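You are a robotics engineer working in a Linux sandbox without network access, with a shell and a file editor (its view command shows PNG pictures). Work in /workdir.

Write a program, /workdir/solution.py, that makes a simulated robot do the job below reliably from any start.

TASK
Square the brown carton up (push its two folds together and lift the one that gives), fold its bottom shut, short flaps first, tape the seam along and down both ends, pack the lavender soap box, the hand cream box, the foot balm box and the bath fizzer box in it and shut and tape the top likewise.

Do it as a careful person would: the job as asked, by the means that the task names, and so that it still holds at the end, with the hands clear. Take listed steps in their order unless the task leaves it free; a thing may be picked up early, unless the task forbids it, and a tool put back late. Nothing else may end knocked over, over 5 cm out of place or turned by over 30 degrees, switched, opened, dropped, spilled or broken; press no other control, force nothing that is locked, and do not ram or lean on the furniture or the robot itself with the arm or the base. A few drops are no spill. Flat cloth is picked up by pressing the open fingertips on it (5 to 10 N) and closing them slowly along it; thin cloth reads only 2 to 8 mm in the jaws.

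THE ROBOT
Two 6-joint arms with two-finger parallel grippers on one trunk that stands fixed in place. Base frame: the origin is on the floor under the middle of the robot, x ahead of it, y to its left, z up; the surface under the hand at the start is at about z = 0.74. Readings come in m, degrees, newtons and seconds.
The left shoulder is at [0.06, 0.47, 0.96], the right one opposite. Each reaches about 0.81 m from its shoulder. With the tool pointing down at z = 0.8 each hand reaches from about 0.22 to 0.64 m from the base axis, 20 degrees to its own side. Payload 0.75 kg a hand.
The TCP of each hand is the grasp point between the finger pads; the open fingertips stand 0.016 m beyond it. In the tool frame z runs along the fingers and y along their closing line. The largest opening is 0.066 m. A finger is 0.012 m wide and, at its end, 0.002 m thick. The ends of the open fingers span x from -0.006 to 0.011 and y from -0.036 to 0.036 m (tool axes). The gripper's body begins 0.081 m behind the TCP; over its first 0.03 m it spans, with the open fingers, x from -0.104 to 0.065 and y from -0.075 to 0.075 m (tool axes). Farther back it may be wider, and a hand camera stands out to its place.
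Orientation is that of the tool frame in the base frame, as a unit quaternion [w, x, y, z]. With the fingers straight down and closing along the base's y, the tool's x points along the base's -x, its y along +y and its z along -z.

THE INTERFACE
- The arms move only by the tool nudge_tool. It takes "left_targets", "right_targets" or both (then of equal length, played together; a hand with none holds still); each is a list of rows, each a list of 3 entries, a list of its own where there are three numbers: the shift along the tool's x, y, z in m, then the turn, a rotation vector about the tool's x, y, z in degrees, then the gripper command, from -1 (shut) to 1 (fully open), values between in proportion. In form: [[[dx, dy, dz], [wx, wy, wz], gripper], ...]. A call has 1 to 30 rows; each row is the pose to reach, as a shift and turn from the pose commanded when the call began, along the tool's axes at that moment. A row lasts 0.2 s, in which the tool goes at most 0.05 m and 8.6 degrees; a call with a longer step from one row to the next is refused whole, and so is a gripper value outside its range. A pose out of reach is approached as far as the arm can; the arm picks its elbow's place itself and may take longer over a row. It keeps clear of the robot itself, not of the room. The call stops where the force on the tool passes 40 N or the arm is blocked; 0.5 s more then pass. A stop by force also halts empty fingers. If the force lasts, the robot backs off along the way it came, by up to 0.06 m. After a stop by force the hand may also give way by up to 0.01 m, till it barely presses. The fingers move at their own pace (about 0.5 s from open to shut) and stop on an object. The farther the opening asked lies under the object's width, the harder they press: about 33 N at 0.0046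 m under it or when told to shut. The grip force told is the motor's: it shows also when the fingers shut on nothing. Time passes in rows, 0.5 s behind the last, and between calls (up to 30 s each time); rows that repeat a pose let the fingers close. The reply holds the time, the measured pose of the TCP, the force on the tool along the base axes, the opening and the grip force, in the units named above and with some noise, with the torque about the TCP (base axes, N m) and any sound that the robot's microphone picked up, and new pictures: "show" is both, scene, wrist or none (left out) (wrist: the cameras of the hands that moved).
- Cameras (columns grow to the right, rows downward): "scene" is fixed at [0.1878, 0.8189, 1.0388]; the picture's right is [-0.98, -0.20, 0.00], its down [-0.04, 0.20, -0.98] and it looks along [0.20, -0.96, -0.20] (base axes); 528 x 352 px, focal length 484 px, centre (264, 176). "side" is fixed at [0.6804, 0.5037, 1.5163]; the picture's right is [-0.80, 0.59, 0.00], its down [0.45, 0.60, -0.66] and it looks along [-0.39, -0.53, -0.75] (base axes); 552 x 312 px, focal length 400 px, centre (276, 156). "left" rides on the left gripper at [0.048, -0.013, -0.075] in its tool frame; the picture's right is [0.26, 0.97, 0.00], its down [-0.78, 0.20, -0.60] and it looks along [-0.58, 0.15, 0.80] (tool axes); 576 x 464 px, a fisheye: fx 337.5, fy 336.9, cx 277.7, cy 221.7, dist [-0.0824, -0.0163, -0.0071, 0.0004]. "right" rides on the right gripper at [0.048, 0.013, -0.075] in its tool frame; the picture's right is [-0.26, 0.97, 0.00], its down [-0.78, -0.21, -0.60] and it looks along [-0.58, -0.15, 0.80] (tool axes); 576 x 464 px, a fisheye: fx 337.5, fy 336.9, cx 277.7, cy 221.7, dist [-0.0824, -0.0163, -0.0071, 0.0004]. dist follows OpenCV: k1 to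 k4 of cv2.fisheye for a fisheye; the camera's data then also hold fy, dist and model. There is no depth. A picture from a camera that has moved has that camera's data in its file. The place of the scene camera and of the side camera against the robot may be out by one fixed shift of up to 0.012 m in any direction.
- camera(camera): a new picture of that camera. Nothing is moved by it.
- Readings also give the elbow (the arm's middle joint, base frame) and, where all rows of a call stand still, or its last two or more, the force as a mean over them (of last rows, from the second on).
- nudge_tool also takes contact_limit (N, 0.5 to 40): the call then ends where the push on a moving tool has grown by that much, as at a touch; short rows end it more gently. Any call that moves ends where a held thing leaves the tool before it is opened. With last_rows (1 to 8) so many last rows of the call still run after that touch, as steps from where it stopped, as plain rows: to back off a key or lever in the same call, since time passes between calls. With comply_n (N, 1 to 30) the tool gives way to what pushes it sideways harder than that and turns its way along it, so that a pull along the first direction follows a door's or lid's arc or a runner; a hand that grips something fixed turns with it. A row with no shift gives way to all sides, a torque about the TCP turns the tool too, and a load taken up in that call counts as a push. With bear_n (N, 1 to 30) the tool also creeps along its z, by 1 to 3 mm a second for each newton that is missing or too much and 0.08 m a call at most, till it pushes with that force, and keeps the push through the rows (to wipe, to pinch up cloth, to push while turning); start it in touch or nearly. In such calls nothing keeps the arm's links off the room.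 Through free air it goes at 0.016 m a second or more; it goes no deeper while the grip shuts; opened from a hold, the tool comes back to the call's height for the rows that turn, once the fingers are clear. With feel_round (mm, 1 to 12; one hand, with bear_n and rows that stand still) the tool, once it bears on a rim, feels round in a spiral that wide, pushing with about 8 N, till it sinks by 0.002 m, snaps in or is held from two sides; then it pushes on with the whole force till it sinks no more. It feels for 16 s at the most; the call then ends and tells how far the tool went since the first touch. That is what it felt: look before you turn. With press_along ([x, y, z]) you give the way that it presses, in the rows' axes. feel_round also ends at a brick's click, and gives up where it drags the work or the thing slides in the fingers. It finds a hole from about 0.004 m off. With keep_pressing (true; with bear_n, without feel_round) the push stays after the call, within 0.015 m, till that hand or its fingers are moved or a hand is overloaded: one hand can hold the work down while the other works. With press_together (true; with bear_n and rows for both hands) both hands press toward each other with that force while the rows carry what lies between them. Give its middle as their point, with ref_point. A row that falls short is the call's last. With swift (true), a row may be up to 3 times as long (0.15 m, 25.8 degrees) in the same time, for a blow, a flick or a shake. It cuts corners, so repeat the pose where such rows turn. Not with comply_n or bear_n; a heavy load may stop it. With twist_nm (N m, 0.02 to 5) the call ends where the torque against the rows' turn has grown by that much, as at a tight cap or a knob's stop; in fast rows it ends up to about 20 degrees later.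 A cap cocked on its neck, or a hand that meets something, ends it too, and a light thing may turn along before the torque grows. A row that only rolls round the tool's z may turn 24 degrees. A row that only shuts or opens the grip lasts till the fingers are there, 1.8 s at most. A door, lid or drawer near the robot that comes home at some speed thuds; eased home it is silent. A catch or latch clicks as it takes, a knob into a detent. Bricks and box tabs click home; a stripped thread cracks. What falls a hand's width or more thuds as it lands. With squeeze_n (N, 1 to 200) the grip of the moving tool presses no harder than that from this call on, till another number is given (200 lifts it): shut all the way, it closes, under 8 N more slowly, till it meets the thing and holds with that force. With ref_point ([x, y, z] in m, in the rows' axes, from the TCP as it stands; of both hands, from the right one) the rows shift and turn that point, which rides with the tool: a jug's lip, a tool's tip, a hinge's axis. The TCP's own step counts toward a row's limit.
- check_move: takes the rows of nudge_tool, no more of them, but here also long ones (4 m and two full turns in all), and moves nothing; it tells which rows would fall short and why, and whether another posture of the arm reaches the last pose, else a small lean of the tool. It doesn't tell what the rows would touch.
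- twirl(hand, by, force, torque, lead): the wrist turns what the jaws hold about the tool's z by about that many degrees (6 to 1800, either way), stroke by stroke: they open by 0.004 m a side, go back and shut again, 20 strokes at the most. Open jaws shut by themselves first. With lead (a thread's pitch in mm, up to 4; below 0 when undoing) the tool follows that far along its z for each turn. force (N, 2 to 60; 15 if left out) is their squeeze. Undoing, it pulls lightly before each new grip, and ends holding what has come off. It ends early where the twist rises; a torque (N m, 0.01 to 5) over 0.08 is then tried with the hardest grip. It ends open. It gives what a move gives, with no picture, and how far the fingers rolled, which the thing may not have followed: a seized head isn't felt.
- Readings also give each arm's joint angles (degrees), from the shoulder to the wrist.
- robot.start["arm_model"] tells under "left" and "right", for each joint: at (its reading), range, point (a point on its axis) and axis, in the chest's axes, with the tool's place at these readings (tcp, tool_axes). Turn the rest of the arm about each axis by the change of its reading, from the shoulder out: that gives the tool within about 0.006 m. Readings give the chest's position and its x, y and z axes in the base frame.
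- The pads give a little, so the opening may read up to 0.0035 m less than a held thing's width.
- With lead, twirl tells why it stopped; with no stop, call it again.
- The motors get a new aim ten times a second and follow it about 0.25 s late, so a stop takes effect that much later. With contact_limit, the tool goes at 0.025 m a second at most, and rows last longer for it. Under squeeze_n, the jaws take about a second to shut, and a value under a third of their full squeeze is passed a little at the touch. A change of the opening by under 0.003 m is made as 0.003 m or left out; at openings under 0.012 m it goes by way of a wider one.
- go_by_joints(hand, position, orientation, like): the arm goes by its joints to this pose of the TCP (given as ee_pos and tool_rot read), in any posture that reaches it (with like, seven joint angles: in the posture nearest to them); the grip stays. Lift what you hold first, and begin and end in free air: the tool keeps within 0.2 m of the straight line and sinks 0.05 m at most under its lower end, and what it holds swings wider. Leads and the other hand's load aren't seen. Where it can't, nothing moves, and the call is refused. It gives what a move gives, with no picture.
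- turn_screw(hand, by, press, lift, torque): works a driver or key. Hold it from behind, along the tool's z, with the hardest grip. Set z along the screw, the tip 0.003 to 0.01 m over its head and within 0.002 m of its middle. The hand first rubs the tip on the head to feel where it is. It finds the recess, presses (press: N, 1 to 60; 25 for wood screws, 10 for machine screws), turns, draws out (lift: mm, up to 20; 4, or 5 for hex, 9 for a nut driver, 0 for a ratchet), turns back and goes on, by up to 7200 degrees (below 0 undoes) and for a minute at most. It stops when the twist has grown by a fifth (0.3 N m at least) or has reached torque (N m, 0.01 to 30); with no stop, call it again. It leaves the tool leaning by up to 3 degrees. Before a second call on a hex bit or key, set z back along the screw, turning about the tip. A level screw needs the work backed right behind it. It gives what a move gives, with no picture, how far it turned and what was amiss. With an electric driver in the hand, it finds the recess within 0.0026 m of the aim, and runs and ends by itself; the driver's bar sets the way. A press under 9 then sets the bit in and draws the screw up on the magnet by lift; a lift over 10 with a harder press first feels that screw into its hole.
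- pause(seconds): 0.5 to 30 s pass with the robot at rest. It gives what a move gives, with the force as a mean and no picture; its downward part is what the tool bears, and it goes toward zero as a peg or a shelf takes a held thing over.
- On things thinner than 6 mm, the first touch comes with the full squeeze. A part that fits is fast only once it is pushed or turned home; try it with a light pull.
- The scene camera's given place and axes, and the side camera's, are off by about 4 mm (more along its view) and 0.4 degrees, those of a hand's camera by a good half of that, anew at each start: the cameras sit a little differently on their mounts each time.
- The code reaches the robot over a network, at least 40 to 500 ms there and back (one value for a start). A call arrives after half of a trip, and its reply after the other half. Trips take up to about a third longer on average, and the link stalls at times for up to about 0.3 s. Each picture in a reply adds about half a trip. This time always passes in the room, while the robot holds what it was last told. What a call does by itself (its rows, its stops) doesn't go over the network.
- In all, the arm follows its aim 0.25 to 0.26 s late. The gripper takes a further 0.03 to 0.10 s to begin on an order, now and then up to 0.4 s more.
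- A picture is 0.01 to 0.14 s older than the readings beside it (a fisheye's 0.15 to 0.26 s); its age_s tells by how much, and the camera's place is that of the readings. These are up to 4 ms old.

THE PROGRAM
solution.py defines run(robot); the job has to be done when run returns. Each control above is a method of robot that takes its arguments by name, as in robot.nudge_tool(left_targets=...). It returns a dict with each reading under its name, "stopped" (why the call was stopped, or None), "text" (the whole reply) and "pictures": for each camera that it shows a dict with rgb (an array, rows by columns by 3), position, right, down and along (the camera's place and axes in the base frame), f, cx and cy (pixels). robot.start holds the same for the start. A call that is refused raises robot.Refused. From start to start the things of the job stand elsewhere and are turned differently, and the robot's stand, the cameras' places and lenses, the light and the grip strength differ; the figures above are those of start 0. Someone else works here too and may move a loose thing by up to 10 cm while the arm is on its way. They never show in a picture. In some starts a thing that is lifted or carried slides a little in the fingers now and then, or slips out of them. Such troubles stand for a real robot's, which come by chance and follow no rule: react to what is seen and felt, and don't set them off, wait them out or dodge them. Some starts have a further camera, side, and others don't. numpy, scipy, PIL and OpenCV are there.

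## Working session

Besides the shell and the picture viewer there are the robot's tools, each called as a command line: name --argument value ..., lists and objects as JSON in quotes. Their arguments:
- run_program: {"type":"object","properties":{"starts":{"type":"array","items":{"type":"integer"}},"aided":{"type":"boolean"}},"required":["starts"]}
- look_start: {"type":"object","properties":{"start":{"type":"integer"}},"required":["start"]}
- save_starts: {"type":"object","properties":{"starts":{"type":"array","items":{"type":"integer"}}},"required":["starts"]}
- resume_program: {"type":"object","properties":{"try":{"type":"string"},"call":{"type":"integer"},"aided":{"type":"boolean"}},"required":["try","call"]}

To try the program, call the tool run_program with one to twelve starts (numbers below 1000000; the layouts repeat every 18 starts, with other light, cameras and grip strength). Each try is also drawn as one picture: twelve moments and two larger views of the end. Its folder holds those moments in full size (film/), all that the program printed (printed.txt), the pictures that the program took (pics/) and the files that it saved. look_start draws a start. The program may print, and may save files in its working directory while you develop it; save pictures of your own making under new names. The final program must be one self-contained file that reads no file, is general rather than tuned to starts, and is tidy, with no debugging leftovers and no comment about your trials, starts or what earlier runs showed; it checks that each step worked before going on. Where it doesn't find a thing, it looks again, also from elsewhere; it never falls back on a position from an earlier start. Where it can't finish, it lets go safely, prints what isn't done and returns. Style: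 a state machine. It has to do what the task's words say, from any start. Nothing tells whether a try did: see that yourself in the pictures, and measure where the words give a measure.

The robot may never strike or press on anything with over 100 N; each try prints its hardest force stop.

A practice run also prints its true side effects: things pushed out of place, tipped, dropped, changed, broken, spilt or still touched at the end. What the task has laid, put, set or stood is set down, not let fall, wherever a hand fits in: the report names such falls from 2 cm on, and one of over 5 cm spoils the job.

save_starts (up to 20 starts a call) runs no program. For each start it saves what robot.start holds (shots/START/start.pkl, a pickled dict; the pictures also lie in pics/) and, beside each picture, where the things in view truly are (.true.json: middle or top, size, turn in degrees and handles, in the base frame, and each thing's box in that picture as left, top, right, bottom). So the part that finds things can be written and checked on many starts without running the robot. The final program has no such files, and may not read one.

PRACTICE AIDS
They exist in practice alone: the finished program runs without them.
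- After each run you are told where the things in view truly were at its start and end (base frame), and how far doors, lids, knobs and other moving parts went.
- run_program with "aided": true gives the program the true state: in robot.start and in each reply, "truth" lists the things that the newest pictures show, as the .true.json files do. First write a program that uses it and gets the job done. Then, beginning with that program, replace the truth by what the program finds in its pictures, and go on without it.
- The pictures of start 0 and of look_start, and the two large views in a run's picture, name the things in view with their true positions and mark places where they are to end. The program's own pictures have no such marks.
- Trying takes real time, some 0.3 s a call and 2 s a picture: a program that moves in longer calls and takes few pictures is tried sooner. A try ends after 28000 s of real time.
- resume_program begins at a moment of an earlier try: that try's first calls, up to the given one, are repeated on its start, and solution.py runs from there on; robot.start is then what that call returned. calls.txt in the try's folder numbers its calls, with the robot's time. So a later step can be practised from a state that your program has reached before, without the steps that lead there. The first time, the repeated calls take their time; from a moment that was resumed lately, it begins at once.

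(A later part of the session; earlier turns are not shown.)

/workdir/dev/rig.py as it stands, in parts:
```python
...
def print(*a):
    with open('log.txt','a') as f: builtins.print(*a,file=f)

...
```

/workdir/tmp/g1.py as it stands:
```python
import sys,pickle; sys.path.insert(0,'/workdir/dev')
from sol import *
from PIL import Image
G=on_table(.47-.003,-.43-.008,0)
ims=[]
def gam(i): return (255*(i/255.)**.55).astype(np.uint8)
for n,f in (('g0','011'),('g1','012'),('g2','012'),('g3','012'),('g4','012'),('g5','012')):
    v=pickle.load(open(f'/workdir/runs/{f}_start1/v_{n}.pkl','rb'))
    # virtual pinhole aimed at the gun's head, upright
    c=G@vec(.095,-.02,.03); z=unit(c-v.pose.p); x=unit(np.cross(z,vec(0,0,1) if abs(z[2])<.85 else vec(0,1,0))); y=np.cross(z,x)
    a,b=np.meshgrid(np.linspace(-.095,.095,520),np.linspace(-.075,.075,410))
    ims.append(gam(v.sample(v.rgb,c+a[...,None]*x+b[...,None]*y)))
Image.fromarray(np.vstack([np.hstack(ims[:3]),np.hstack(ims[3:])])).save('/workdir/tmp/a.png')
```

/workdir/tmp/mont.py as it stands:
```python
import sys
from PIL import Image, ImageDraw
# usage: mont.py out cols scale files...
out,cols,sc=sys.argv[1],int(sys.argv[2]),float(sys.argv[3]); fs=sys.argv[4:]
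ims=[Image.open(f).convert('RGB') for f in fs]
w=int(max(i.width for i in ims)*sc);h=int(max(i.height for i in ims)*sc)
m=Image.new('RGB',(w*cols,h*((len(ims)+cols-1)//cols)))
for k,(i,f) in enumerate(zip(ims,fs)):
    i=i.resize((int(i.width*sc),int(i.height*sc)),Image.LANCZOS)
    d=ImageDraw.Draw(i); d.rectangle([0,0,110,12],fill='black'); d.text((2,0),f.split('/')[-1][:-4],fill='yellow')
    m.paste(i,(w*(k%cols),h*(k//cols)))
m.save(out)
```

```bash
cd /workdir && sed -n '/^class Stroke/,$p' src/65_gun.py
```

```text
class Stroke:
    """Leads the gun's roller along the seam through stations (x, y, z, lean, push along x, push along z)."""

    def __init__(self, rig, rim, hold, station):
        self.rig, self.arm, self.rim, self.hold = rig, rig.right, rim, hold
        self.station, self.aim = np.array(station, float), np.r_[station, 0, 0]
        self.side, self.droop, self.bank, self.extra = 0.0, 0.0, 0.0, np.zeros(3)
        self.weak = np.interp(self.arm.reply["right_gripper_force"], (22, 30), (1, 0))
        self.q = self.arm.solve(gun_hand(rim, *station[:4]), self.arm.q)
        self.width, self.joined, rig.heard = self.arm.width, False, ""

    def seat(self, droop):
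        """The tool's pose in the gun's frame, and the roller in the tool's, where the gun has drooped by so
        many degrees."""
        hold = self.hold @ Pose(R=rot_z(-droop))
        return hold, hold.inv() @ ROLLER

    def posture(self, aim):
        """Joint angles that put the roller in place and, near a straight wrist, give up a little of the
        gun's bearing."""
        hold, roller = self.seat(aim[6])
        wanted, last = gun_hand(self.rim, *aim[:4], aim[7], hold), self.q

        def misfit(q):
            tool = self.arm.place(q)
            return np.r_[(tool @ roller - wanted @ roller) / 0.0003, to_rotvec(wanted.R.T @ tool.R) / 3,
                         (q - last) / vec(30, 30, 30, 2.5, 30, 30)]

        self.q = least_squares(misfit, last).x
        return self.loaded(aim)

    def loaded(self, aim):
        """The present posture, overdriven for the gun's weight and push."""
        hold, roller = self.seat(aim[6])
        push = self.rim.R @ (vec(aim[4], 0, aim[5]) + self.extra)
        return (self.q + self.arm.give(self.q, vec(0, 0, GUN_WEIGHT), hold.inv() @ GUN_MIDDLE)
                + self.arm.give(self.q, push, roller))

    def take_aim(self, station):
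        """Make a station the present one. Returns the aim before it."""
        last, self.station = self.aim, np.array(station, float)
        self.aim = np.r_[self.station + (0, self.side, 0, 0, 0, 0), self.droop, self.bank]
        self.aim[3] = allowed_lean(self.rim, *self.aim[:4], self.bank)
        return last

    def follow(self, track):
        before = len(self.rig.heard)
        stopped = self.rig.play({"right": [(q, SHUT) for q in track + track[-1:]]})
        for sound in re.findall("rip|snap", self.rig.heard[before:]):
            self.joined = sound == "rip"
        expect(not stopped, f"the tape gun was stopped: {stopped}")
        expect(self.arm.has_grip(), "the tape gun has slipped out of the fingers")
        self.width = min(self.width, self.arm.width)

    def run(self, *stations, speed=0.02):
        """Go through stations in one move."""
        track = []
        for station in stations:
            last = self.take_aim(station)
            step = np.abs(self.aim - last)
            count = max(np.linalg.norm(step[:3]) / speed / ROW_TIME, step[3] / 12 / ROW_TIME, step[4:].max() / 2, 1)
            track += [self.posture(aim) for aim in np.linspace(last, self.aim, 1 + int(np.ceil(count)))[1:]]
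        self.follow(track)

    def lean_over(self, station):
        """Lean the gun far forward.

        The wrist passes through straight, so it goes by its joints; the arm keeps the roller in place."""
        last, track = self.take_aim(station), []
        hold, roller = self.seat(self.droop)
        goal = self.arm.solve(gun_hand(self.rim, *self.aim[:4], self.bank, hold), np.r_[self.q[:3], 70, -60, 60])
        expect(goal is not None, "the near end of the seam is out of reach")
        for aim, q in zip(np.linspace(last, self.aim, 40)[1:], np.linspace(self.q, goal, 40)[1:]):
            fit = least_squares(lambda x: self.arm.place(np.r_[x, q[3:]]) @ roller - self.rim @ aim[:3],
                                self.q[:3], gtol=1e-12)
            self.q = np.r_[fit.x, q[3:]]
            track.append(self.loaded(aim))
        self.follow(track)

    def error(self):
        """From where the roller would be in an unyielding grip to where it is aimed, in the rim's frame."""
        return self.aim[:3] - self.rim.inv() @ (self.arm.pose @ self.seat(self.aim[6])[1])

    def twist(self):
        """How far the handle forces the jaws apart, which it does from about 2 N across the gun."""
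        return self.arm.width - self.width

    def trail(self):
        """With the gun upright in free air: how far the roller trails by the twist that has stayed."""
        return np.interp(self.twist(), (0.0001, 0.0003, 0.001), (0.007 * self.weak, 0.012, 0.018))

    def hears(self, sound):
        """Whether there was this sound since it was last asked for.

        Tape rips as it is laid, and snaps where it is cut."""
        heard, self.rig.heard = sound in self.rig.heard, self.rig.heard.replace(sound, "")
        return heard

    def correct(self, within=0.004):
        """Push against whatever holds the roller off its aim, along the axes on which it does not press."""
        free = vec(abs(self.station[4]) < 3, 1, self.station[5] == 0)
        self.extra *= free
        for _ in range(4):
            error = self.error() * free
            if np.abs(error).max() < within:
                return
            stiffness = self.rim.R.T @ self.arm.stiffness(self.seat(self.aim[6])[1]) @ self.rim.R
            self.extra = np.clip(self.extra + 0.7 * (stiffness @ error) * free, -10, 10)
            self.run(self.station)

    def press(self, *stations):
        """Go through stations till tape comes off the roll. Returns whether it did."""
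        self.hears("rip")
        for station in stations:
            self.run(station)
            self.correct()
            if self.hears("rip"):
                return True
        return False

    def lay(self, part, *stations):
        """Like press, but if no tape comes, go back and try a little to either side."""
        back, middle = self.station, self.side
        for side in (0, -0.009, 0.009):
            if side:
                self.side = middle + side
                self.run(back)
            if self.press(*stations):
                return
        raise Trouble(f"no tape comes off the roll on {part}")

    def expect_whole(self, part):
        expect(not self.hears("snap"), f"the tape has broken on {part}")

    def climb(self, y):
        """Up the far wall, leaning more and more, so that the gun's weight helps to press the roller on."""
        for side in (0, -0.009, 0.009):
            self.side = side
            self.run((-0.13, y, -0.034, 12, 0, 0))
            self.correct()
            self.hears("rip")
            for x, z, lean in ((-0.104, -0.034, 12), (-0.101, -0.023, 15), (-0.099, -0.013, 20), (-0.097, -0.004, 26)):
                self.run((x, y, z + 0.003 * self.weak, lean, 5, 0))
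                self.correct(0.005)
            if self.hears("rip"):
                self.hears("snap")
                self.run((-0.092, y, 0.009, 22, 5, 0), (-0.096, y - 0.003, 0.024, 6, 3, 0))
                return
            self.run((-0.13, y, 0, 26, 0, 0))
        raise Trouble("no tape comes off the roll on the far end")

    def roll(self, y, *xs):
        """Along the top, bearing on it at the height where it is felt to be."""
        for x in xs:
            height = np.clip(self.aim[2] - self.error()[2], SEAM - 0.008, SEAM + 0.012)
            self.lay("the seam", (x, y, height, TOP_LEAN, 1, -7))
            expect(self.twist() < 0.002, "the roller has caught on something")

    def feel_top(self):
        """Set the roller down lightly, and from now on take heights from where it comes to rest."""
        x, y, _, lean = self.station[:4]
        self.run((x, y, SEAM, lean, 0, -5))
        self.rim = self.rim.shifted(0, 0, np.clip(-self.error()[2], -0.012, 0.012))

    def feel_edge(self, y, skew):
        """Roll on till the roller drops over the near edge, and from now on take places from that edge and its wall."""
        for x in np.arange(0.104, 0.15, 0.007):
            self.run((x, y, SEAM - 0.004, EDGE_LEAN, 0, -3))
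            if x > 0.11 and self.error()[2] > 0.003:
                edge = vec(BODY[0], 0, 0)
                shift = np.clip(x - self.error()[0] - 0.117, -0.004, 0.025)
                self.rim = self.rim @ Pose(edge + (shift, 0, 0), rot_z(-skew)) @ Pose(-edge)
                self.aim[0] -= shift
                return
        raise Trouble("the roller does not come to the near edge")

    def descend(self, y):
        """Down the near wall.

        The gun droops as it is pressed on, so that is done bit by bit while the wrist makes up for it."""
        top = -0.008 + 0.007 * self.weak
        self.run((0.124, y, self.station[2], EDGE_LEAN, 0, 0))
        self.bank = WALL_BANK
        for x, side in ((0.113, 0), (0.109, 0.009), (0.105, -0.009), (0.1, 0)):
            self.side, rips = side, []
            self.run((0.122, y, top, WALL_LEAN, 0, 0))
            self.correct()
            self.hears("rip")
            for off, z, push in ((0.004, 0, -2.5), (0.001, -0.006, -4), (0, -0.016, -5), (0, WALL_END + 0.008, -5)):
                self.run((x + off, y, top + z, WALL_LEAN, push, 0))
                expect(self.error()[0] < 0.016, "the roller is not on the near wall")
                self.droop = np.interp(self.twist(), (0.0002, 0.0006, 0.005), (0, 5, 19))
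                if self.hears("snap"):
                    break
                rips.append(self.hears("rip"))
            if any(rips[0 if self.droop > 5 else 2:]):
                return
            self.run((0.124, y, self.station[2], WALL_LEAN, 0, 0))
        raise Trouble("no tape comes off the roll on the near end")

    def cut(self):
        """Tip the gun back till its blade has cut the tape."""
        (x, y, z), self.bank = self.station[:3], 0
        for push in (-3, -6):
            for k, lean in enumerate((60, 45, 35, 25, 18)):
                if not self.joined:
                    return
                self.run((x + 0.002 * k + 0.001, y, z, lean, push, 0))
                self.correct(0.006)
        expect(not self.joined, "the blade does not cut the tape")

    def leave(self):
        """Take the roller off the wall that it is on, and up."""
        x, y, z, lean = self.station[:4]
        x = np.copysign(0.13, x) if z < 0 else x
        self.extra[:] = 0
        self.run((x, y, self.aim[2] + 0.006, lean, 0, 0))
        self.run((x, y, 0.04, max(lean, 40) if x > 0.1 else lean, 0, 0), speed=0.06)


def taping_plan(rim):
    """The stroke in two runs, since the wrist passes through straight as the gun leans forward."""
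    upright = [(-0.15, 0, -0.02, 9), (-0.1, 0, -0.034, 11)] + [(x, 0, SEAM, TOP_LEAN) for x in (-0.09, 0, 0.09)]
    leaning = [(x, -0.01, z, allowed_lean(rim, x, -0.01, z, lean, bank), bank)
               for x, z, lean, bank in ((0.094, SEAM, EDGE_LEAN, 0), (0.11, WALL_END, WALL_LEAN, WALL_BANK))]
    return [("right", np.vstack([hand_points(HANDLE_WIDTH), GUN_LOAD]), [gun_hand(rim, *station) for station in run])
            for run in (upright, leaning)]
```

```bash
cd /workdir && ls runs/114_start65/pics | grep png | sort -n | tail -42 | tr '\n' ' '; cat tmp/ts.py; cat dev/peek.py 2>/dev/null | head -30; cat tmp/use.sh
```

```text
392_right.png 398_right.png 404_right.png 422_left.png 426_right.png 438_left.png 441_right.png 452_left.png 455_right.png 460_left.png 477_left.png 499_left.png 514_left.png 532_left.png 535_right.png 545_left.png 548_right.png 566_left.png 570_right.png 581_right.png 585_right.png 588_right.png 599_right.png 603_right.png 637_left.png 641_right.png 654_right.png 657_right.png 660_right.png 671_right.png 675_right.png 727_left.png 732_right.png 737_right.png 742_right.png 745_right.png 748_right.png 751_right.png 754_left.png 757_left.png 774_left.png 777_left.png """ts.py run starts : the hand pictures after each taping, and the last scene picture"""
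import sys,glob,os,json; sys.dont_write_bytecode=True; sys.path.insert(0,'/workdir/dev')
import numpy as np, cv2
from PIL import Image, ImageDraw
def crop(f,c,S=250):
    p=json.load(open(f[:-3]+'json')); im=np.array(Image.open(f).convert('RGB')); o=np.array(p['position']); R=np.array([p['right'],p['down'],p['along']])
    z=c-o; z/=np.linalg.norm(z); x=np.cross(z,(0,0,1)); x/=np.linalg.norm(x); y=np.cross(z,x)
    u,v=np.meshgrid(*[np.linspace(-.16,.16,S)]*2); q=(c+u[...,None]*x+v[...,None]*y-o)@R.T
    r=np.hypot(q[...,0],q[...,1]); a=np.arctan2(r,q[...,2]); t=a*a; k=p['dist']; b=a*(1+t*(k[0]+t*(k[1]+t*(k[2]+t*k[3]))))/r
    return cv2.remap(im,(p['cx']+p['f']*q[...,0]*b).astype('f4'),(p['cy']+p['fy']*q[...,1]*b).astype('f4'),cv2.INTER_AREA)
rows=[]
for s in sys.argv[2:]:
    d='/workdir/runs/%s_start%s'%(sys.argv[1],s); F=[f for f in sorted(glob.glob(d+'/pics/*.png'),key=lambda f:int(os.path.basename(f).split('_')[0])) if 'scene' not in f and 'side' not in f]
    N=[int(os.path.basename(f).split('_')[0]) for f in F]; I=[i for i in range(3,len(F)-1) if N[i]-N[i-1]>38 and all('right' in f for f in F[i-3:i])]
    row=[crop(F[i+k],np.array(c)) for i,c in ((I[0],(.39,-.085,.88)),(I[-1],(.385,-.11,.81))) for k in (0,1)]
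    row.append(np.array(Image.open(sorted(glob.glob(d+'/film/*.png'))[-1]).convert('RGB').resize((375,250),Image.LANCZOS)))
    im=Image.fromarray(np.hstack(row)); ImageDraw.Draw(im).text((3,3),s,fill='red'); rows.append(np.array(im))
Image.fromarray(np.vstack(rows)).save('/tmp/ts.png')
def run(robot):
    r=robot.start
    for h in ('left','right'): print(h,r.get(h+'_ee_pos'),r.get(h+'_ft_force'),r.get(h+'_width'))
    print(r['stopped'])
#!/bin/bash
printf "import sys\nsys.dont_write_bytecode=True\nsys.path.insert(0,'/workdir/dev')\nfrom $1 import run\n" > /workdir/solution.py
```

```bash
cd /workdir && P=runs/114_start62/pics; Q=runs/114_start65/pics; python3 tmp/mont.py /tmp/m.png 3 0.8 $P/614_right.png $P/652_left.png $P/657_right.png $Q/603_right.png $Q/637_left.png $Q/641_right.png; python3 - <<'EOF'
for s,k in ((62,614),(65,603)):
    L=[l.split() for l in open(f'/workdir/runs/114_start{s}/calls.txt')]
    import glob,os
    N=sorted(int(os.path.basename(f).split('_')[0]) for f in glob.glob(f'/workdir/runs/114_start{s}/pics/*.png') if '/000_' not in f)
    C=[i for i,l in enumerate(L) if l[3]=='camera']
    i=C[N.index(k)]; j=C[N.index(k)+1]
    print(s,' '.join('%s:%.1f%s'%(L[n][0],float(L[n][1])-float(L[n-1][1]),'' if L[n][3]=='nudge_tool' else L[n][3][0]) for n in range(i,j+1)))
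EOF
```

```text
62 557:0.1c 558:2.3 559:1.1 560:2.3 561:1.4 562:1.6 563:1.5 564:3.1 565:1.4 566:2.5 567:2.3 568:1.8 569:1.1 570:2.3 571:2.2 572:4.1 573:2.9 574:2.8 575:2.9 576:1.0 577:1.1 578:3.1 579:3.0 580:1.6 581:1.3 582:1.9 583:1.8 584:1.3 585:1.2 586:6.5 587:3.1 588:3.1 589:1.4 590:2.3 591:0.9g 592:1.8 593:1.2p 594:0.1c
65 549:0.0c 550:2.2 551:1.0 552:2.2 553:1.3 554:1.4 555:1.3 556:1.0 557:0.9 558:1.0 559:1.1 560:3.0 561:1.4 562:0.9 563:2.0 564:2.2 565:2.2 566:2.1 567:2.4 568:2.2 569:1.5 570:1.2 571:1.7 572:2.2 573:0.9 574:1.2 575:5.6 576:3.0 577:2.7 578:1.4 579:2.1 580:1.6 581:1.0p 582:0.1c
```

View /tmp/m.png

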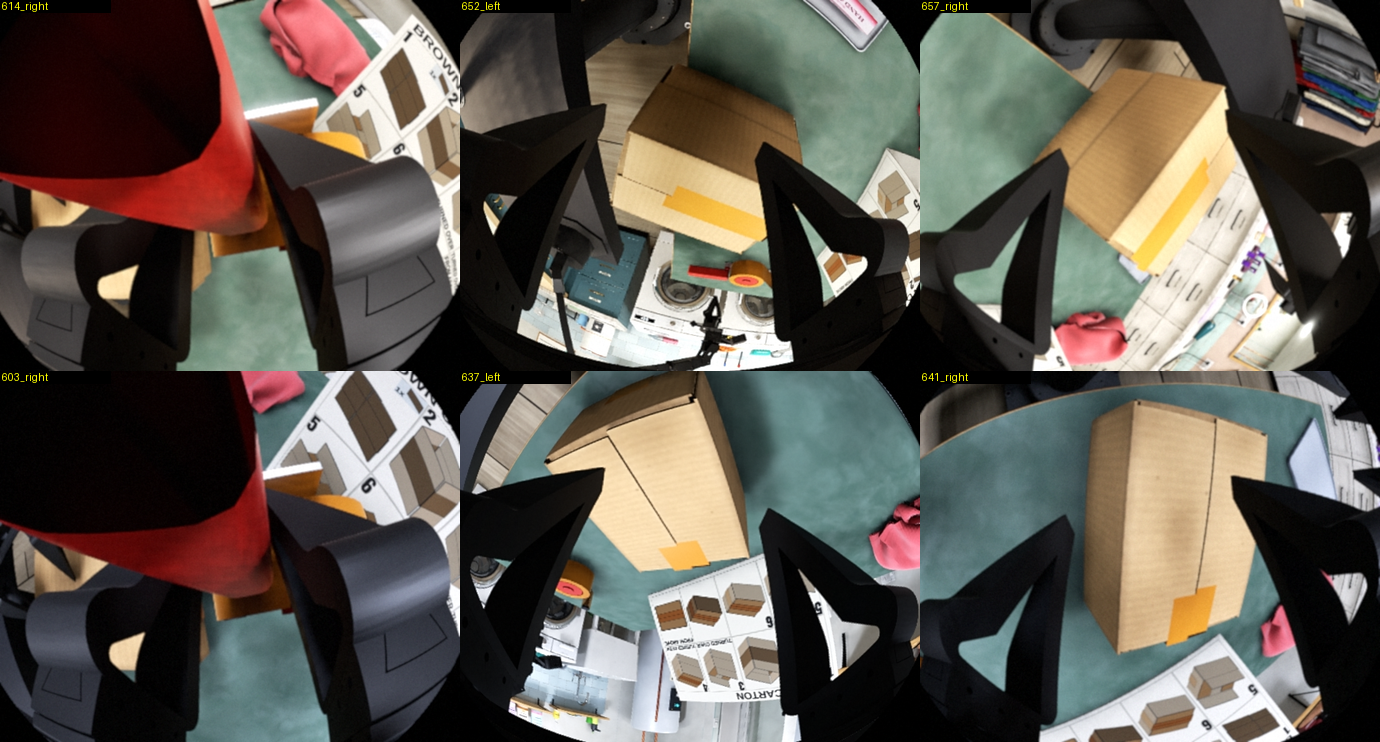

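```bash
cd /workdir && cat > dev/peek.py <<'EOF'
import re
def run(robot):
    r=robot.start
    for h in ('left','right'): print(h,r.get(h+'_ee_pos'),r.get(h+'_ft_force'),r.get(h+'_width'))
    print(r['stopped'], re.findall(r'heard:.*',r['text']))
EOF
bash tmp/use.sh peek; ls runs | tail -3; grep -h -o "heard:.*" runs/1[01]*/log.txt 2>/dev/null | sed 's/[0-9.]\+/N/g' | sort | uniq -c | sort -rn | head; ls runs/110*/ | head -20
```

```text
114_start70
114_start71
114_start89
    378 heard: rip
     29 heard: snap
     19 heard: rip, rip
      8 heard: thud
      1 heard: snap, rip
      1 heard: rip, snap
calls.txt
f_289_left.png
f_289_right.png
f_316_left.png
f_316_right.png
film
film.png
fit_289.pkl
fit_316.pkl
log.txt
pics
printed.txt
rec.txt
solution.py
v_317_bend_long_flaps.png
v_330_fold_long_flaps.png
```

resume_program --try "114_start65" --call 564

```text
start 65: the program ran to its end; ended at 1166 s after 0 calls; force stops 0; side effects: care tray was pushed out of place; care carton back top is still touched; care carton front top is still touched; care gun is still touched; picture: runs/116_start65/film.png
truly, at the start (base frame, m): lavender soap box middle [0.397, 0.185, 0.759], turned 29.0 degrees; brown carton inside top [0.465, -0.063, 0.813], turned -143.0 degrees; hand cream box middle [0.361, 0.263, 0.761], turned 29.0 degrees; foot balm box middle [0.52, 0.247, 0.758], turned 29.0 degrees; bath fizzer box middle [0.486, 0.326, 0.769], turned 29.0 degrees; brown carton back bottom flap middle [0.328, -0.113, 0.751], turned to 0.0 degrees (shut 90.0, open 0.0); brown carton right bottom flap middle [0.306, -0.134, 0.744], turned to -0.0 degrees (shut 90.0, open 0.0); grey gift tray middle [0.437, 0.253, 0.746], turned 29.0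 degrees; brown carton back wall middle [0.38, -0.182, 0.751], turned to 178.0 degrees (shut 90.0, open 0.0); brown carton right wall middle [0.356, -0.2, 0.744], turned to 2.0 degrees (shut 90.0, open 0.0); brown carton left bottom flap middle [0.467, -0.014, 0.748], turned to 0.0 degrees (shut 90.0, open 0.0); brown carton front bottom flap middle [0.44, -0.029, 0.742], turned to 0.0 degrees (shut 90.0, open 0.0); brown carton back top flap middle [0.432, -0.251, 0.751], turned to 0.0 degrees (shut 90.0, open 0.0); brown carton right top flap middle [0.405, -0.266, 0.744], turned to -0.0 degrees (shut 90.0, open 0.0); brown carton left wall middle [0.516, -0.08, 0.748], turned to 2.0 degrees (shut 90.0, open 0.0); brown carton front top flap middle [0.544, -0.167, 0.742], turned to 0.0 degrees (shut 90.0, open 0.0)
truly, at the end (base frame, m): brown carton middle [0.362, -0.174, 0.792], turned 162.0 degrees; lavender soap box middle [0.431, -0.144, 0.762], turned 73.0 degrees; brown carton inside top [0.384, -0.105, 0.748], turned 162.0 degrees; hand cream box middle [0.397, -0.068, 0.764], turned -17.0 degrees; foot balm box middle [0.322, -0.106, 0.761], turned 74.0 degrees; bath fizzer box middle [0.373, -0.124, 0.768], turned -17.0 degrees; brown carton right top flap middle [0.319, -0.083, 0.838], turned to 91.9 degrees (shut 90.0, open 0.0); brown carton back top flap middle [0.39, -0.069, 0.843], turned to 90.4 degrees (shut 90.0, open 0.0); brown carton front top flap middle [0.373, -0.14, 0.843], turned to 90.5 degrees (shut 90.0, open 0.0); tape gun middle [0.49, -0.141, 0.999], turned -88.0 degrees; brown carton right wall middle [0.284, -0.074, 0.792], turned to 87.7 degrees (shut 90.0, open 0.0); brown carton back wall middle [0.401, -0.035, 0.792],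 turned to 92.3 degrees (shut 90.0, open 0.0); brown carton left top flap middle [0.444, -0.126, 0.837], turned to 93.7 degrees (shut 90.0, open 0.0); brown carton back bottom flap middle [0.39, -0.069, 0.742], turned to 90.1 degrees (shut 90.0, open 0.0); brown carton front bottom flap middle [0.373, -0.14, 0.742], turned to 90.1 degrees (shut 90.0, open 0.0); brown carton left bottom flap middle [0.444, -0.126, 0.745], turned to 89.7 degrees (shut 90.0, open 0.0)
truly, parts that move: brown carton back bottom flap turns from 90 (shut) to 0 (open) degrees: 0 at the start, -7.3 to 90.5 on the way, 90.1 at the end; brown carton right bottom flap turns from 90 (shut) to 0 (open) degrees: -0 at the start, -0 to 162.7 on the way, 89.7 at the end; brown carton back wall turns from 90 (shut) to 0 (open) degrees: 178 at the start, 45 to 178 on the way, 92.3 at the end; brown carton right wall turns from 90 (shut) to 0 (open) degrees: 2 at the start, 2 to 135 on the way, 87.7 at the end; brown carton left bottom flap turns from 90 (shut) to 0 (open) degrees: 0 at the start, 0 to 159.2 on the way, 89.7 at the end; brown carton front bottom flap turns from 90 (shut) to 0 (open) degrees: 0 at the start, -2.6 to 90.6 on the way, 90.1 at the end; brown carton back top flap turns from 90 (shut) to 0 (open) degrees: 0 at the start, -154.4 to 90.4 on the way, 90.4 at the end; brown carton right top flap turns from 90 (shut) to 0 (open) degrees: -0 at the start, -0 to 153.3 on the way, 91.9 at the end
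left [0.3395, -0.075, 0.8648] [-0.2, 0.8, 22.3] 0.0658
right [0.4773, -0.1354, 1.0518] [5.0, 1.9, 5.5] 0.0217
None []
```

resume_program --try "114_start65" --call 563

```text
start 65: the program ran to its end; ended at 1163 s after 0 calls; force stops 0; side effects: care tray was pushed out of place; care carton back top is still touched; care carton front top is still touched; care gun is still touched; picture: runs/117_start65/film.png
truly, at the start (base frame, m): lavender soap box middle [0.397, 0.185, 0.759], turned 29.0 degrees; brown carton inside top [0.465, -0.063, 0.813], turned -143.0 degrees; hand cream box middle [0.361, 0.263, 0.761], turned 29.0 degrees; foot balm box middle [0.52, 0.247, 0.758], turned 29.0 degrees; bath fizzer box middle [0.486, 0.326, 0.769], turned 29.0 degrees; brown carton back bottom flap middle [0.328, -0.113, 0.751], turned to 0.0 degrees (shut 90.0, open 0.0); brown carton right bottom flap middle [0.306, -0.134, 0.744], turned to -0.0 degrees (shut 90.0, open 0.0); grey gift tray middle [0.437, 0.253, 0.746], turned 29.0 degrees; brown carton back wall middle [0.38, -0.182, 0.751], turned to 178.0 degrees (shut 90.0, open 0.0); brown carton right wall middle [0.356, -0.2, 0.744], turned to 2.0 degrees (shut 90.0, open 0.0); brown carton left bottom flap middle [0.467, -0.014, 0.748], turned to 0.0 degrees (shut 90.0, open 0.0); brown carton front bottom flap middle [0.44, -0.029, 0.742], turned to 0.0 degrees (shut 90.0, open 0.0); brown carton back top flap middle [0.432, -0.251, 0.751], turned to 0.0 degrees (shut 90.0, open 0.0); brown carton right top flap middle [0.405, -0.266, 0.744], turned to -0.0 degrees (shut 90.0, open 0.0); brown carton left wall middle [0.516, -0.08, 0.748], turned to 2.0 degrees (shut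 90.0, open 0.0); brown carton front top flap middle [0.544, -0.167, 0.742], turned to 0.0 degrees (shut 90.0, open 0.0)
truly, at the end (base frame, m): brown carton middle [0.362, -0.174, 0.792], turned 162.0 degrees; lavender soap box middle [0.431, -0.144, 0.762], turned 73.0 degrees; brown carton inside top [0.384, -0.105, 0.748], turned 162.0 degrees; hand cream box middle [0.397, -0.068, 0.764], turned -17.0 degrees; foot balm box middle [0.322, -0.106, 0.761], turned 74.0 degrees; bath fizzer box middle [0.373, -0.124, 0.768], turned -17.0 degrees; brown carton right top flap middle [0.319, -0.083, 0.838], turned to 91.9 degrees (shut 90.0, open 0.0); brown carton back top flap middle [0.39, -0.069, 0.843], turned to 90.4 degrees (shut 90.0, open 0.0); brown carton front top flap middle [0.373, -0.14, 0.843], turned to 90.5 degrees (shut 90.0, open 0.0); tape gun middle [0.51, -0.144, 0.998], turned -113.0 degrees; brown carton right wall middle [0.284, -0.074, 0.792], turned to 87.7 degrees (shut 90.0, open 0.0); brown carton back wall middle [0.401, -0.035, 0.792], turned to 92.3 degrees (shut 90.0, open 0.0); brown carton left top flap middle [0.444, -0.126, 0.837], turned to 93.7 degrees (shut 90.0, open 0.0); brown carton back bottom flap middle [0.39, -0.069, 0.742], turned to 90.1 degrees (shut 90.0, open 0.0); brown carton front bottom flap middle [0.373, -0.14, 0.742], turned to 90.1 degrees (shut 90.0, open 0.0); brown carton left bottom flap middle [0.444, -0.126, 0.745], turned to 89.7 degrees (shut 90.0, open 0.0)
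truly, parts that move: brown carton back bottom flap turns from 90 (shut) to 0 (open) degrees: 0 at the start, -7.3 to 90.5 on the way, 90.1 at the end; brown carton right bottom flap turns from 90 (shut) to 0 (open) degrees: -0 at the start, -0 to 162.7 on the way, 89.7 at the end; brown carton back wall turns from 90 (shut) to 0 (open) degrees: 178 at the start, 45 to 178 on the way, 92.3 at the end; brown carton right wall turns from 90 (shut) to 0 (open) degrees: 2 at the start, 2 to 135 on the way, 87.7 at the end; brown carton left bottom flap turns from 90 (shut) to 0 (open) degrees: 0 at the start, 0 to 159.2 on the way, 89.7 at the end; brown carton front bottom flap turns from 90 (shut) to 0 (open) degrees: 0 at the start, -2.6 to 90.6 on the way, 90.1 at the end; brown carton back top flap turns from 90 (shut) to 0 (open) degrees: 0 at the start, -154.4 to 90.4 on the way, 90.4 at the end; brown carton right top flap turns from 90 (shut) to 0 (open) degrees: -0 at the start, -0 to 153.3 on the way, 91.9 at the end
left [0.3395, -0.075, 0.8649] [0.3, -0.4, 21.4] 0.0658
right [0.4993, -0.1391, 1.0513] [3.3, 1.5, 8.2] 0.0217
None ['heard: rip']
```

```bash
cd /workdir && cp dev/sol.py solution.py; f=$(ls runs/110*/log.txt | head -1); grep -n -m1 -A42 "^.*fetch gun" $f | cut -c1-170; cat dev/g1.py | head -70
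```

```text
"""run the real states with logging; settings in dev/cfg.py"""
from lab import *
import cfg, traceback
J=None
def wrap_method(cls,name,after):
    f=getattr(cls,name)
    def g(*a,**k):
        r=f(*a,**k); after(r,*a,**k); return r
    setattr(cls,name,g)
def draw(view,parts,name):
    im=np.ascontiguousarray(view.rgb).copy()
    for p in outline(view,parts)[1]: cv2.circle(im,(int(p[0]),int(p[1])),1,(255,0,0),-1)
    Image.fromarray(im).save(name)
def fitted(r,c,views,*a,**k):
    n=J.robot.n
    log('   fit#%d'%n,r[0].rim.p,'yaw %.1f skew %.1f'%(r[0].rim.yaw,r[0].skew),np.round(r[0].angles),'share %.2f n %d'%r[1:],'moved',np.round(1e3*(r[0].rim.p-c.rim.p)[:2]))
    if not os.path.exists('fit_%03d.pkl'%n): pickle.dump((c,views,J.robot.truth),open('fit_%03d.pkl'%n,'wb'))
    for v in views: draw(v,r[0].parts(),'f_%03d_%s.png'%(n,v.hand))
def packed(job):
    t=job.robot.truth; U=cfg.true_rim(job)
    for n in BOXES:
        if n not in job.boxes and n in t: log('   ',n,'in carton',np.round(1e3*(U.inv()@np.array(t[n]['centre'])-(0,0,FLOOR))),'yaw %.0f'%wrap(t[n]['yaw']-U.yaw),'tilt',t[n].get('tilt'))
def things(job,tag):
    tap=job.robot; cams=[c for c in ('side','scene') if c in CAMS]
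    pic(job,'scene',tag); t=tap.truth; fr=tap.fresh
    if job.carton is None and job.flat is not None:
        F=true_flat(job); log('   flat true',F.p,'%.1f'%F.yaw,'est-true',np.round((job.flat.p-F.p)*1e3),'%.1f'%(job.flat.yaw-F.yaw))
    elif job.carton is not None:
        try: truth_box(job,off=(0,0,0),cams=cams)
        except Exception as e: log('   no truth box',e)
        c=job.carton; log('   est centre',c.rim@vec(0,0,-.0505),'yaw %.1f skew %.1f'%(c.rim.yaw,c.skew),np.round(c.angles))
    if tag=='set_box' and not job.boxes: packed(job)
    if tag in ('take_stock','clear_tray','return_tray','spread_flaps','look_again'):
        g=t['grey gift tray']; log('   tray true',g['centre'],g['yaw'],'est-true',np.round((job.tray.p-g['centre'])*1e3))
        for n,p in job.boxes.items(): log('   ',n,t[n]['centre'],t[n]['yaw'],np.round((p.p-t[n]['centre'])[:2]*1e3),'%.0f'%(wrap(4*(p.yaw-t[n]['yaw']))/4))
def run(robot):
    global J,CAMS
    J,label=begin(robot); J.robot.verbose=cfg.VERBOSE
    CAMS=getattr(J,'cams',None) or list(robot.start['pictures']); J.cams=CAMS
    wrap_method(Carton,'search',fitted)
    def init(s,*a):
        Exception.__init__(s,*a); log('   TROUBLE',*a,[f.name for f in traceback.extract_stack() if 'sol.py' in f.filename][-5:]); st(J)
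    Trouble.__init__=init
    if hasattr(cfg,'hook'): cfg.hook(J,globals())
    state=getattr(cfg,'FROM',None) or label or 'survey'; first=True
    try:
        while state and (first or state not in cfg.UNTIL):
            if not first: snap(J,state)
            first=False; t0=time.process_time(); was=state
            state=J.step(state); log('   cpu %.1f'%(time.process_time()-t0))
            if was not in ('survey','fetch_gun','tape','pick_box') or state=='draw_back':
                try: things(J,was)
                except Exception as e: log('   things failed',repr(e))
        if state: snap(J,state)
    except Exception: log(traceback.format_exc())
```

```bash
cd /workdir && ls runs/116_start65 runs/116_start65/film runs/116_start65/pics | head -30; python3 -c "
from PIL import Image
im=Image.open('runs/116_start65/film.png'); print(im.size)"; grep -h "TROUBLE no tape" runs/*/log.txt | cut -c1-120 | sort | uniq -c | sort -rn | head; grep -l "TROUBLE no tape comes off the roll on the seam" runs/*/log.txt; grep -n "TOP_LEAN =\|TOP_LEAN,.*=\|^ROLLER\|^SEAM" src/65_gun.py
```

```text
runs/116_start65:
calls.txt
film
film.png
printed.txt
solution.py

runs/116_start65/film:
00_0s.png
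01_41s.png
02_86s.png
03_121s.png
04_187s.png
05_266s.png
06_374s.png
07_521s.png
08_726s.png
09_851s.png
10_1001s.png
11_1166s.png
(1280, 1000)
      5    TROUBLE no tape comes off the roll on the near end ['step', 'tape_end', 'descend']
      3    TROUBLE no tape comes off the roll on the far end ['step', 'tape', 'lay']
      2    TROUBLE no tape comes off the roll on the far end ['step', 'tape', 'climb']
      2    TROUBLE no tape comes off the roll on the far end ['step', 'tape', 'climb', 'lay']
      1    TROUBLE no tape comes off the roll on the seam ['step', 'tape', 'roll', 'lay']
      1    TROUBLE no tape comes off the roll on the near end ['step', 'tape_end', 'lay']
runs/090_start24/log.txt
12:SEAM, WALL_END = BOARD + ROLLER_RADIUS, -0.037
13:TOP_LEAN, EDGE_LEAN, WALL_LEAN, WALL_BANK, SWIVEL_SQUEEZE = 1, 82, 90, 15, 19ls: cannot access 'runs/116_start65/pics': No such file or directory
```

```bash
cd /workdir && python3 -c "
from PIL import Image
import numpy as np
a=[np.array(Image.open('runs/%d_start65/film.png'%n).convert('RGB'))[600:] for n in (117,116)]
Image.fromarray(np.vstack(a)).save('/tmp/m.png')"; grep -n -B32 -m1 "TROUBLE no tape comes off the roll on the seam" runs/090_start24/log.txt | cut -c1-190
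```

```text
87-#330 [-101    3  -16   16    5    0    0] err [-3  0  1] w 22.5 G21 F [-5 -2 -6] TRUE [-115.    2.  -20.] rot [0.6 4.7] th 1.6
88-#332 [-96   3 -28  16   5   0   0] err [ 2  1 -3] w 22.5 G21 F [-9 -5 -1] TRUE [-115.    1.  -29.] rot [0.5 4.6] th 1.0
89-#334 [-93   3 -16  16   5   0   0] err [ 2 -1  3] w 23.0 G20 F [-5 -1 -7] TRUE [-115.   -0.  -21.] rot [1.5 5.5] th 2.3
90-#336 [-88   3 -28  16   5   0   0] err [ 6  0 -4] w 23.0 G21 F [-10  -3  -1] TRUE [-114.   -2.  -26.] rot [1.9 5.4] th 2.3
91-#338 [-88   3 -28  16   5   0   0] err [ 4  2 -3] w 23.2 G21 F [-6 -1  0] TRUE [-115.   -2.  -27.] rot [1.3 6.4] th 1.8
92-#340 [-85   3 -16  16   5   0   0] err [0 0 3] w 23.5 G21 F [-6 -2 -6] TRUE [-114.    0.  -20.] rot [1. 8.] th 1.9
93-#342 [-130   -6  -28   16    0    0    0] err [ 0 -2  0] w 21.7 G21 F [ 5  3 -4] TRUE [-139.  -12.  -34.] rot [3.  2.1] th 3.2
94-#344 [-104   -6  -28   16    5    0    0] err [-1  2  2] w 22.0 G21 F [-11  -5  -4] TRUE [-117.  -11.  -40.] rot [1.1 3.2] th 2.0
95-#346 [-101   -6  -16   16    5    0    0] err [-5  0  7] w 22.7 G21 F [-5 -1 -8] TRUE [-117.  -11.  -31.] rot [1.8 5.5] th 2.8
96-#348 [-101   -6  -16   16    5    0    0] err [-6  0  2] w 22.7 G21 F [-3 -1 -8] TRUE [-115.  -11.  -26.] rot [1.8 5. ] th 2.8
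97-#350 [-96  -6 -28  16   5   0   0] err [ 1  1 -5] w 22.5 G21 F [-7 -3 -3] TRUE [-115.  -14.  -32.] rot [2.2 4.6] th 2.8
98-#352 [-96  -6 -28  16   5   0   0] err [ 1  1 -3] w 22.5 G21 F [-8 -2  0] TRUE [-115.  -14.  -34.] rot [2.2 4.5] th 2.8
99-#354 [-93  -6 -16  16   5   0   0] err [ 1 -2  4] w 22.7 G21 F [-5 -2 -8] TRUE [-115.  -11.  -28.] rot [2.3 5.4] th 2.9
100-#356 [-88  -6 -28  16   5   0   0] err [ 7 -1 -4] w 22.7 G21 F [-9 -4  0] TRUE [-116.  -13.  -32.] rot [2.5 5.6] th 2.9
101-#358 [-85  -6 -16  16   5   0   0] err [ 7 -3  2] w 22.7 G21 F [-6 -3 -7] TRUE [-117.  -11.  -25.] rot [2.3 6.4] th 3.0
102-#360 [-130   12  -28   16    0    0    0] err [ 3 -4 -2] w 21.7 G21 F [ 5  3 -5] TRUE [-134.   -2.  -39.] rot [ 5.6 -0.3] th 5.5
103-   ! 361 heard: rip
104-#362 [-104   12  -28   16    5    0    0] err [0 1 0] w 22.0 G21 F [-10  -4  -5] TRUE [-116.   -8.  -41.] rot [5.8 2.5] th 6.1
105-#364 [-99  12 -11  18   5   0   0] err [1 1 0] w 22.0 G22 F [-8 -3 -4] TRUE [-116.   -7.  -23.] rot [5.4 3.7] th 6.3
106-#366 [-92  12  -4  18   5   0   0] err [ 4 -1  0] w 22.5 G21 F [-10  -4  -4] TRUE [-115.   -5.  -14.] rot [5.4 4.5] th 6.5
107-#368 [-96   9  22   6   3   0   0] err [-5  3 -3] w 22.5 G21 F [ 4  3 -6] TRUE [-110.  -11.   10.] rot [5. 5.] th 6.7
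108-#370 [-94   5  32   1   0   0   0] err [ 1 -3 -1] w 21.7 G21 F [ 6  3 -7] TRUE [-93. -13.  18.] rot [ 5.8 -0.7] th 7.0
109-#372 [-94   5  32   1   0   0   0] err [ 2 -2  0] w 21.7 G21 F [ 7  3 -9] TRUE [-96. -14.  16.] rot [ 5.9 -0. ] th 7.1
110-#374 [-87   5  16   1   2  -6   0] err [  3   4 -14] w 21.7 G21 F [-6 -2 13] TRUE [-86. -17.  15.] rot [ 4.8 -1. ] th 6.5
111-#376 [-63   4  28   1   1  -7   0] err [ 2 -2 -2] w 21.7 G21 F [-7 -4  6] TRUE [-61. -14.  15.] rot [ 5.3 -1. ] th 6.5
112-#378 [-87  -4  16   1   2  -6   0] err [-13   3   0] w 23.8 G21 F [3 2 5] TRUE [-33. -11.  14.] rot [  0.3 -10.8] th 1.6
113-#380 [-63  -5  28   1   1  -7   0] err [-3 -5  9] w 23.8 G21 F [-7 -5  3] TRUE [-23. -11.  14.] rot [  2.4 -10. ] th 2.5
114-#382 [-63  -5  28   1   1  -7   0] err [-3 -4  9] w 23.8 G21 F [-1  0 -2] TRUE [-24. -12.  14.] rot [ 2.5 -9.6] th 2.5
115-#384 [-63  -5  28   1   1  -7   0] err [ 2 -1  8] w 23.5 G21 F [-1  0 -3] TRUE [-31. -11.  14.] rot [ 1.1 -9. ] th 1.5
116-#386 [-87  14  16   1   2  -6   0] err [-16  15  -1] w 23.8 G22 F [6 2 2] TRUE [-33. -10.  14.] rot [  1.9 -10.3] th 3.5
117-#388 [-63  13  28   1   1  -7   0] err [3 4 7] w 23.8 G21 F [-7 -4  2] TRUE [-32. -13.  14.] rot [ 5.6 -9.1] th 6.8
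118-#390 [-63  13  28   1   1  -7   0] err [0 0 7] w 23.5 G20 F [-6 -4  4] TRUE [-31. -13.  15.] rot [ 6.8 -8.9] th 7.4
119:   TROUBLE no tape comes off the roll on the seam ['step', 'tape', 'roll', 'lay']
```

View /tmp/m.png

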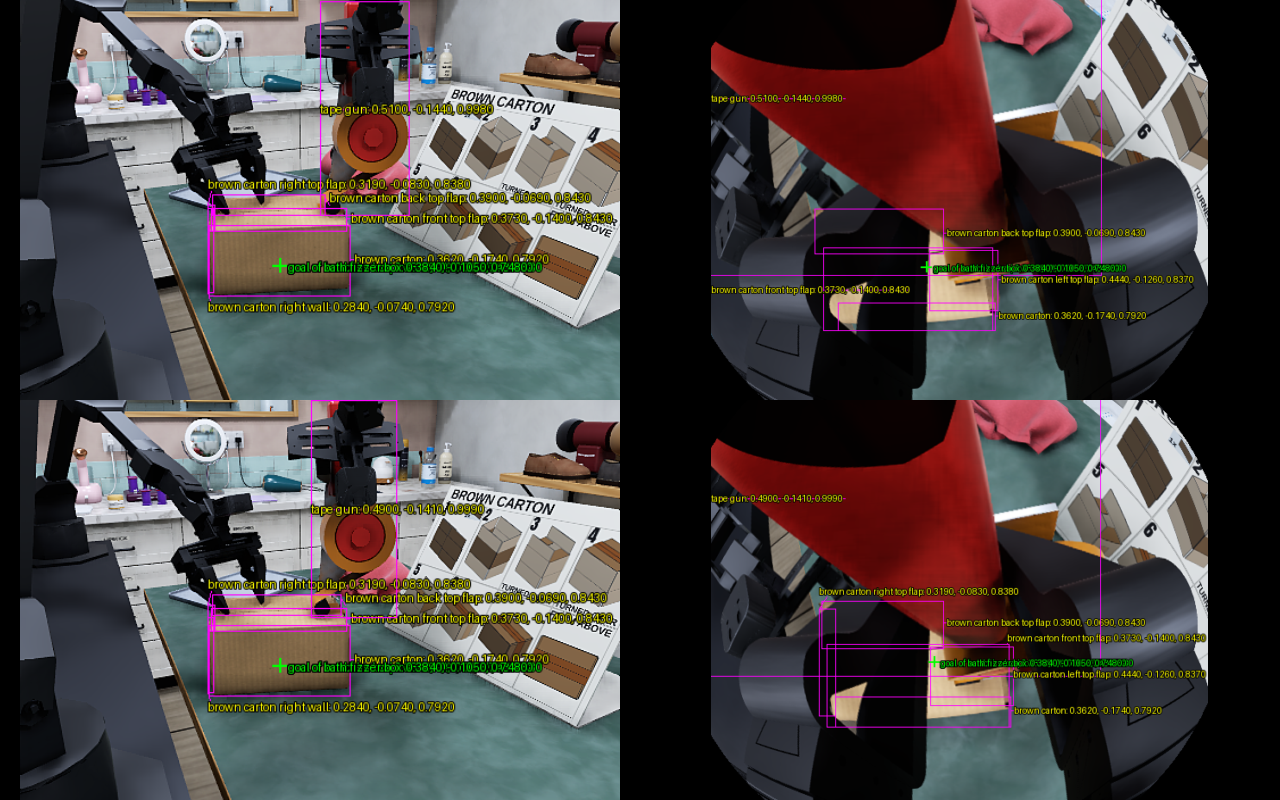

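```bash
cd /workdir && bash tmp/use.sh peek
```

```text
(no output)
```

resume_program --try "114_start65" --call 565

```text
start 65: the program ran to its end; ended at 1168 s after 0 calls; force stops 0; side effects: care tray was pushed out of place; care carton back top is still touched; care carton front top is still touched; care gun is still touched; picture: runs/118_start65/film.png
truly, at the start (base frame, m): lavender soap box middle [0.397, 0.185, 0.759], turned 29.0 degrees; brown carton inside top [0.465, -0.063, 0.813], turned -143.0 degrees; hand cream box middle [0.361, 0.263, 0.761], turned 29.0 degrees; foot balm box middle [0.52, 0.247, 0.758], turned 29.0 degrees; bath fizzer box middle [0.486, 0.326, 0.769], turned 29.0 degrees; brown carton back bottom flap middle [0.328, -0.113, 0.751], turned to 0.0 degrees (shut 90.0, open 0.0); brown carton right bottom flap middle [0.306, -0.134, 0.744], turned to -0.0 degrees (shut 90.0, open 0.0); grey gift tray middle [0.437, 0.253, 0.746], turned 29.0 degrees; brown carton back wall middle [0.38, -0.182, 0.751], turned to 178.0 degrees (shut 90.0, open 0.0); brown carton right wall middle [0.356, -0.2, 0.744], turned to 2.0 degrees (shut 90.0, open 0.0); brown carton left bottom flap middle [0.467, -0.014, 0.748], turned to 0.0 degrees (shut 90.0, open 0.0); brown carton front bottom flap middle [0.44, -0.029, 0.742], turned to 0.0 degrees (shut 90.0, open 0.0); brown carton back top flap middle [0.432, -0.251, 0.751], turned to 0.0 degrees (shut 90.0, open 0.0); brown carton right top flap middle [0.405, -0.266, 0.744], turned to -0.0 degrees (shut 90.0, open 0.0); brown carton left wall middle [0.516, -0.08, 0.748], turned to 2.0 degrees (shut 90.0, open 0.0); brown carton front top flap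 middle [0.544, -0.167, 0.742], turned to 0.0 degrees (shut 90.0, open 0.0)
truly, at the end (base frame, m): brown carton middle [0.362, -0.174, 0.792], turned 162.0 degrees; brown carton right top flap middle [0.319, -0.083, 0.838], turned to 91.9 degrees (shut 90.0, open 0.0); brown carton back top flap middle [0.39, -0.069, 0.843], turned to 90.4 degrees (shut 90.0, open 0.0); brown carton front top flap middle [0.373, -0.14, 0.843], turned to 90.5 degrees (shut 90.0, open 0.0); tape gun middle [0.502, -0.129, 0.997], turned -132.0 degrees; brown carton right wall middle [0.284, -0.074, 0.792], turned to 87.7 degrees (shut 90.0, open 0.0); brown carton back wall middle [0.401, -0.035, 0.792], turned to 92.3 degrees (shut 90.0, open 0.0); brown carton right bottom flap middle [0.319, -0.083, 0.745], turned to 89.7 degrees (shut 90.0, open 0.0); brown carton left top flap middle [0.444, -0.126, 0.837], turned to 93.7 degrees (shut 90.0, open 0.0); brown carton back bottom flap middle [0.39, -0.069, 0.742], turned to 90.0 degrees (shut 90.0, open 0.0); brown carton left wall middle [0.479, -0.135, 0.792], turned to 87.7 degrees (shut 90.0, open 0.0); carton leaflet middle [0.753, -0.208, 0.873], turned -83.0 degrees; grey gift tray middle [0.444, 0.338, 0.746], turned 29.0 degrees
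truly, parts that move: brown carton back bottom flap turns from 90 (shut) to 0 (open) degrees: 0 at the start, 0 to 90.1 on the way, 90 at the end; brown carton right bottom flap turns from 90 (shut) to 0 (open) degrees: -0 at the start, -0 to 89.7 on the way, 89.7 at the end; brown carton back wall turns from 90 (shut) to 0 (open) degrees: 178 at the start, 92.3 to 178 on the way, 92.3 at the end; brown carton right wall turns from 90 (shut) to 0 (open) degrees: 2 at the start, 2 to 87.7 on the way, 87.7 at the end; brown carton left bottom flap turns from 90 (shut) to 0 (open) degrees: 0 at the start, 0 to 0 on the way, 0 at the end; brown carton front bottom flap turns from 90 (shut) to 0 (open) degrees: 0 at the start, 0 to 0 on the way, 0 at the end; brown carton back top flap turns from 90 (shut) to 0 (open) degrees: 0 at the start, 0 to 90.4 on the way, 90.4 at the end; brown carton right top flap turns from 90 (shut) to 0 (open) degrees: -0 at the start, -0 to 91.9 on the way, 91.9 at the end
left [0.3395, -0.075, 0.8648] [-0.5, 1.2, 22.6] 0.0658
right [0.4924, -0.1244, 1.0506] [-7.4, -1.5, -1.6] 0.0217
None ['heard: rip']
```

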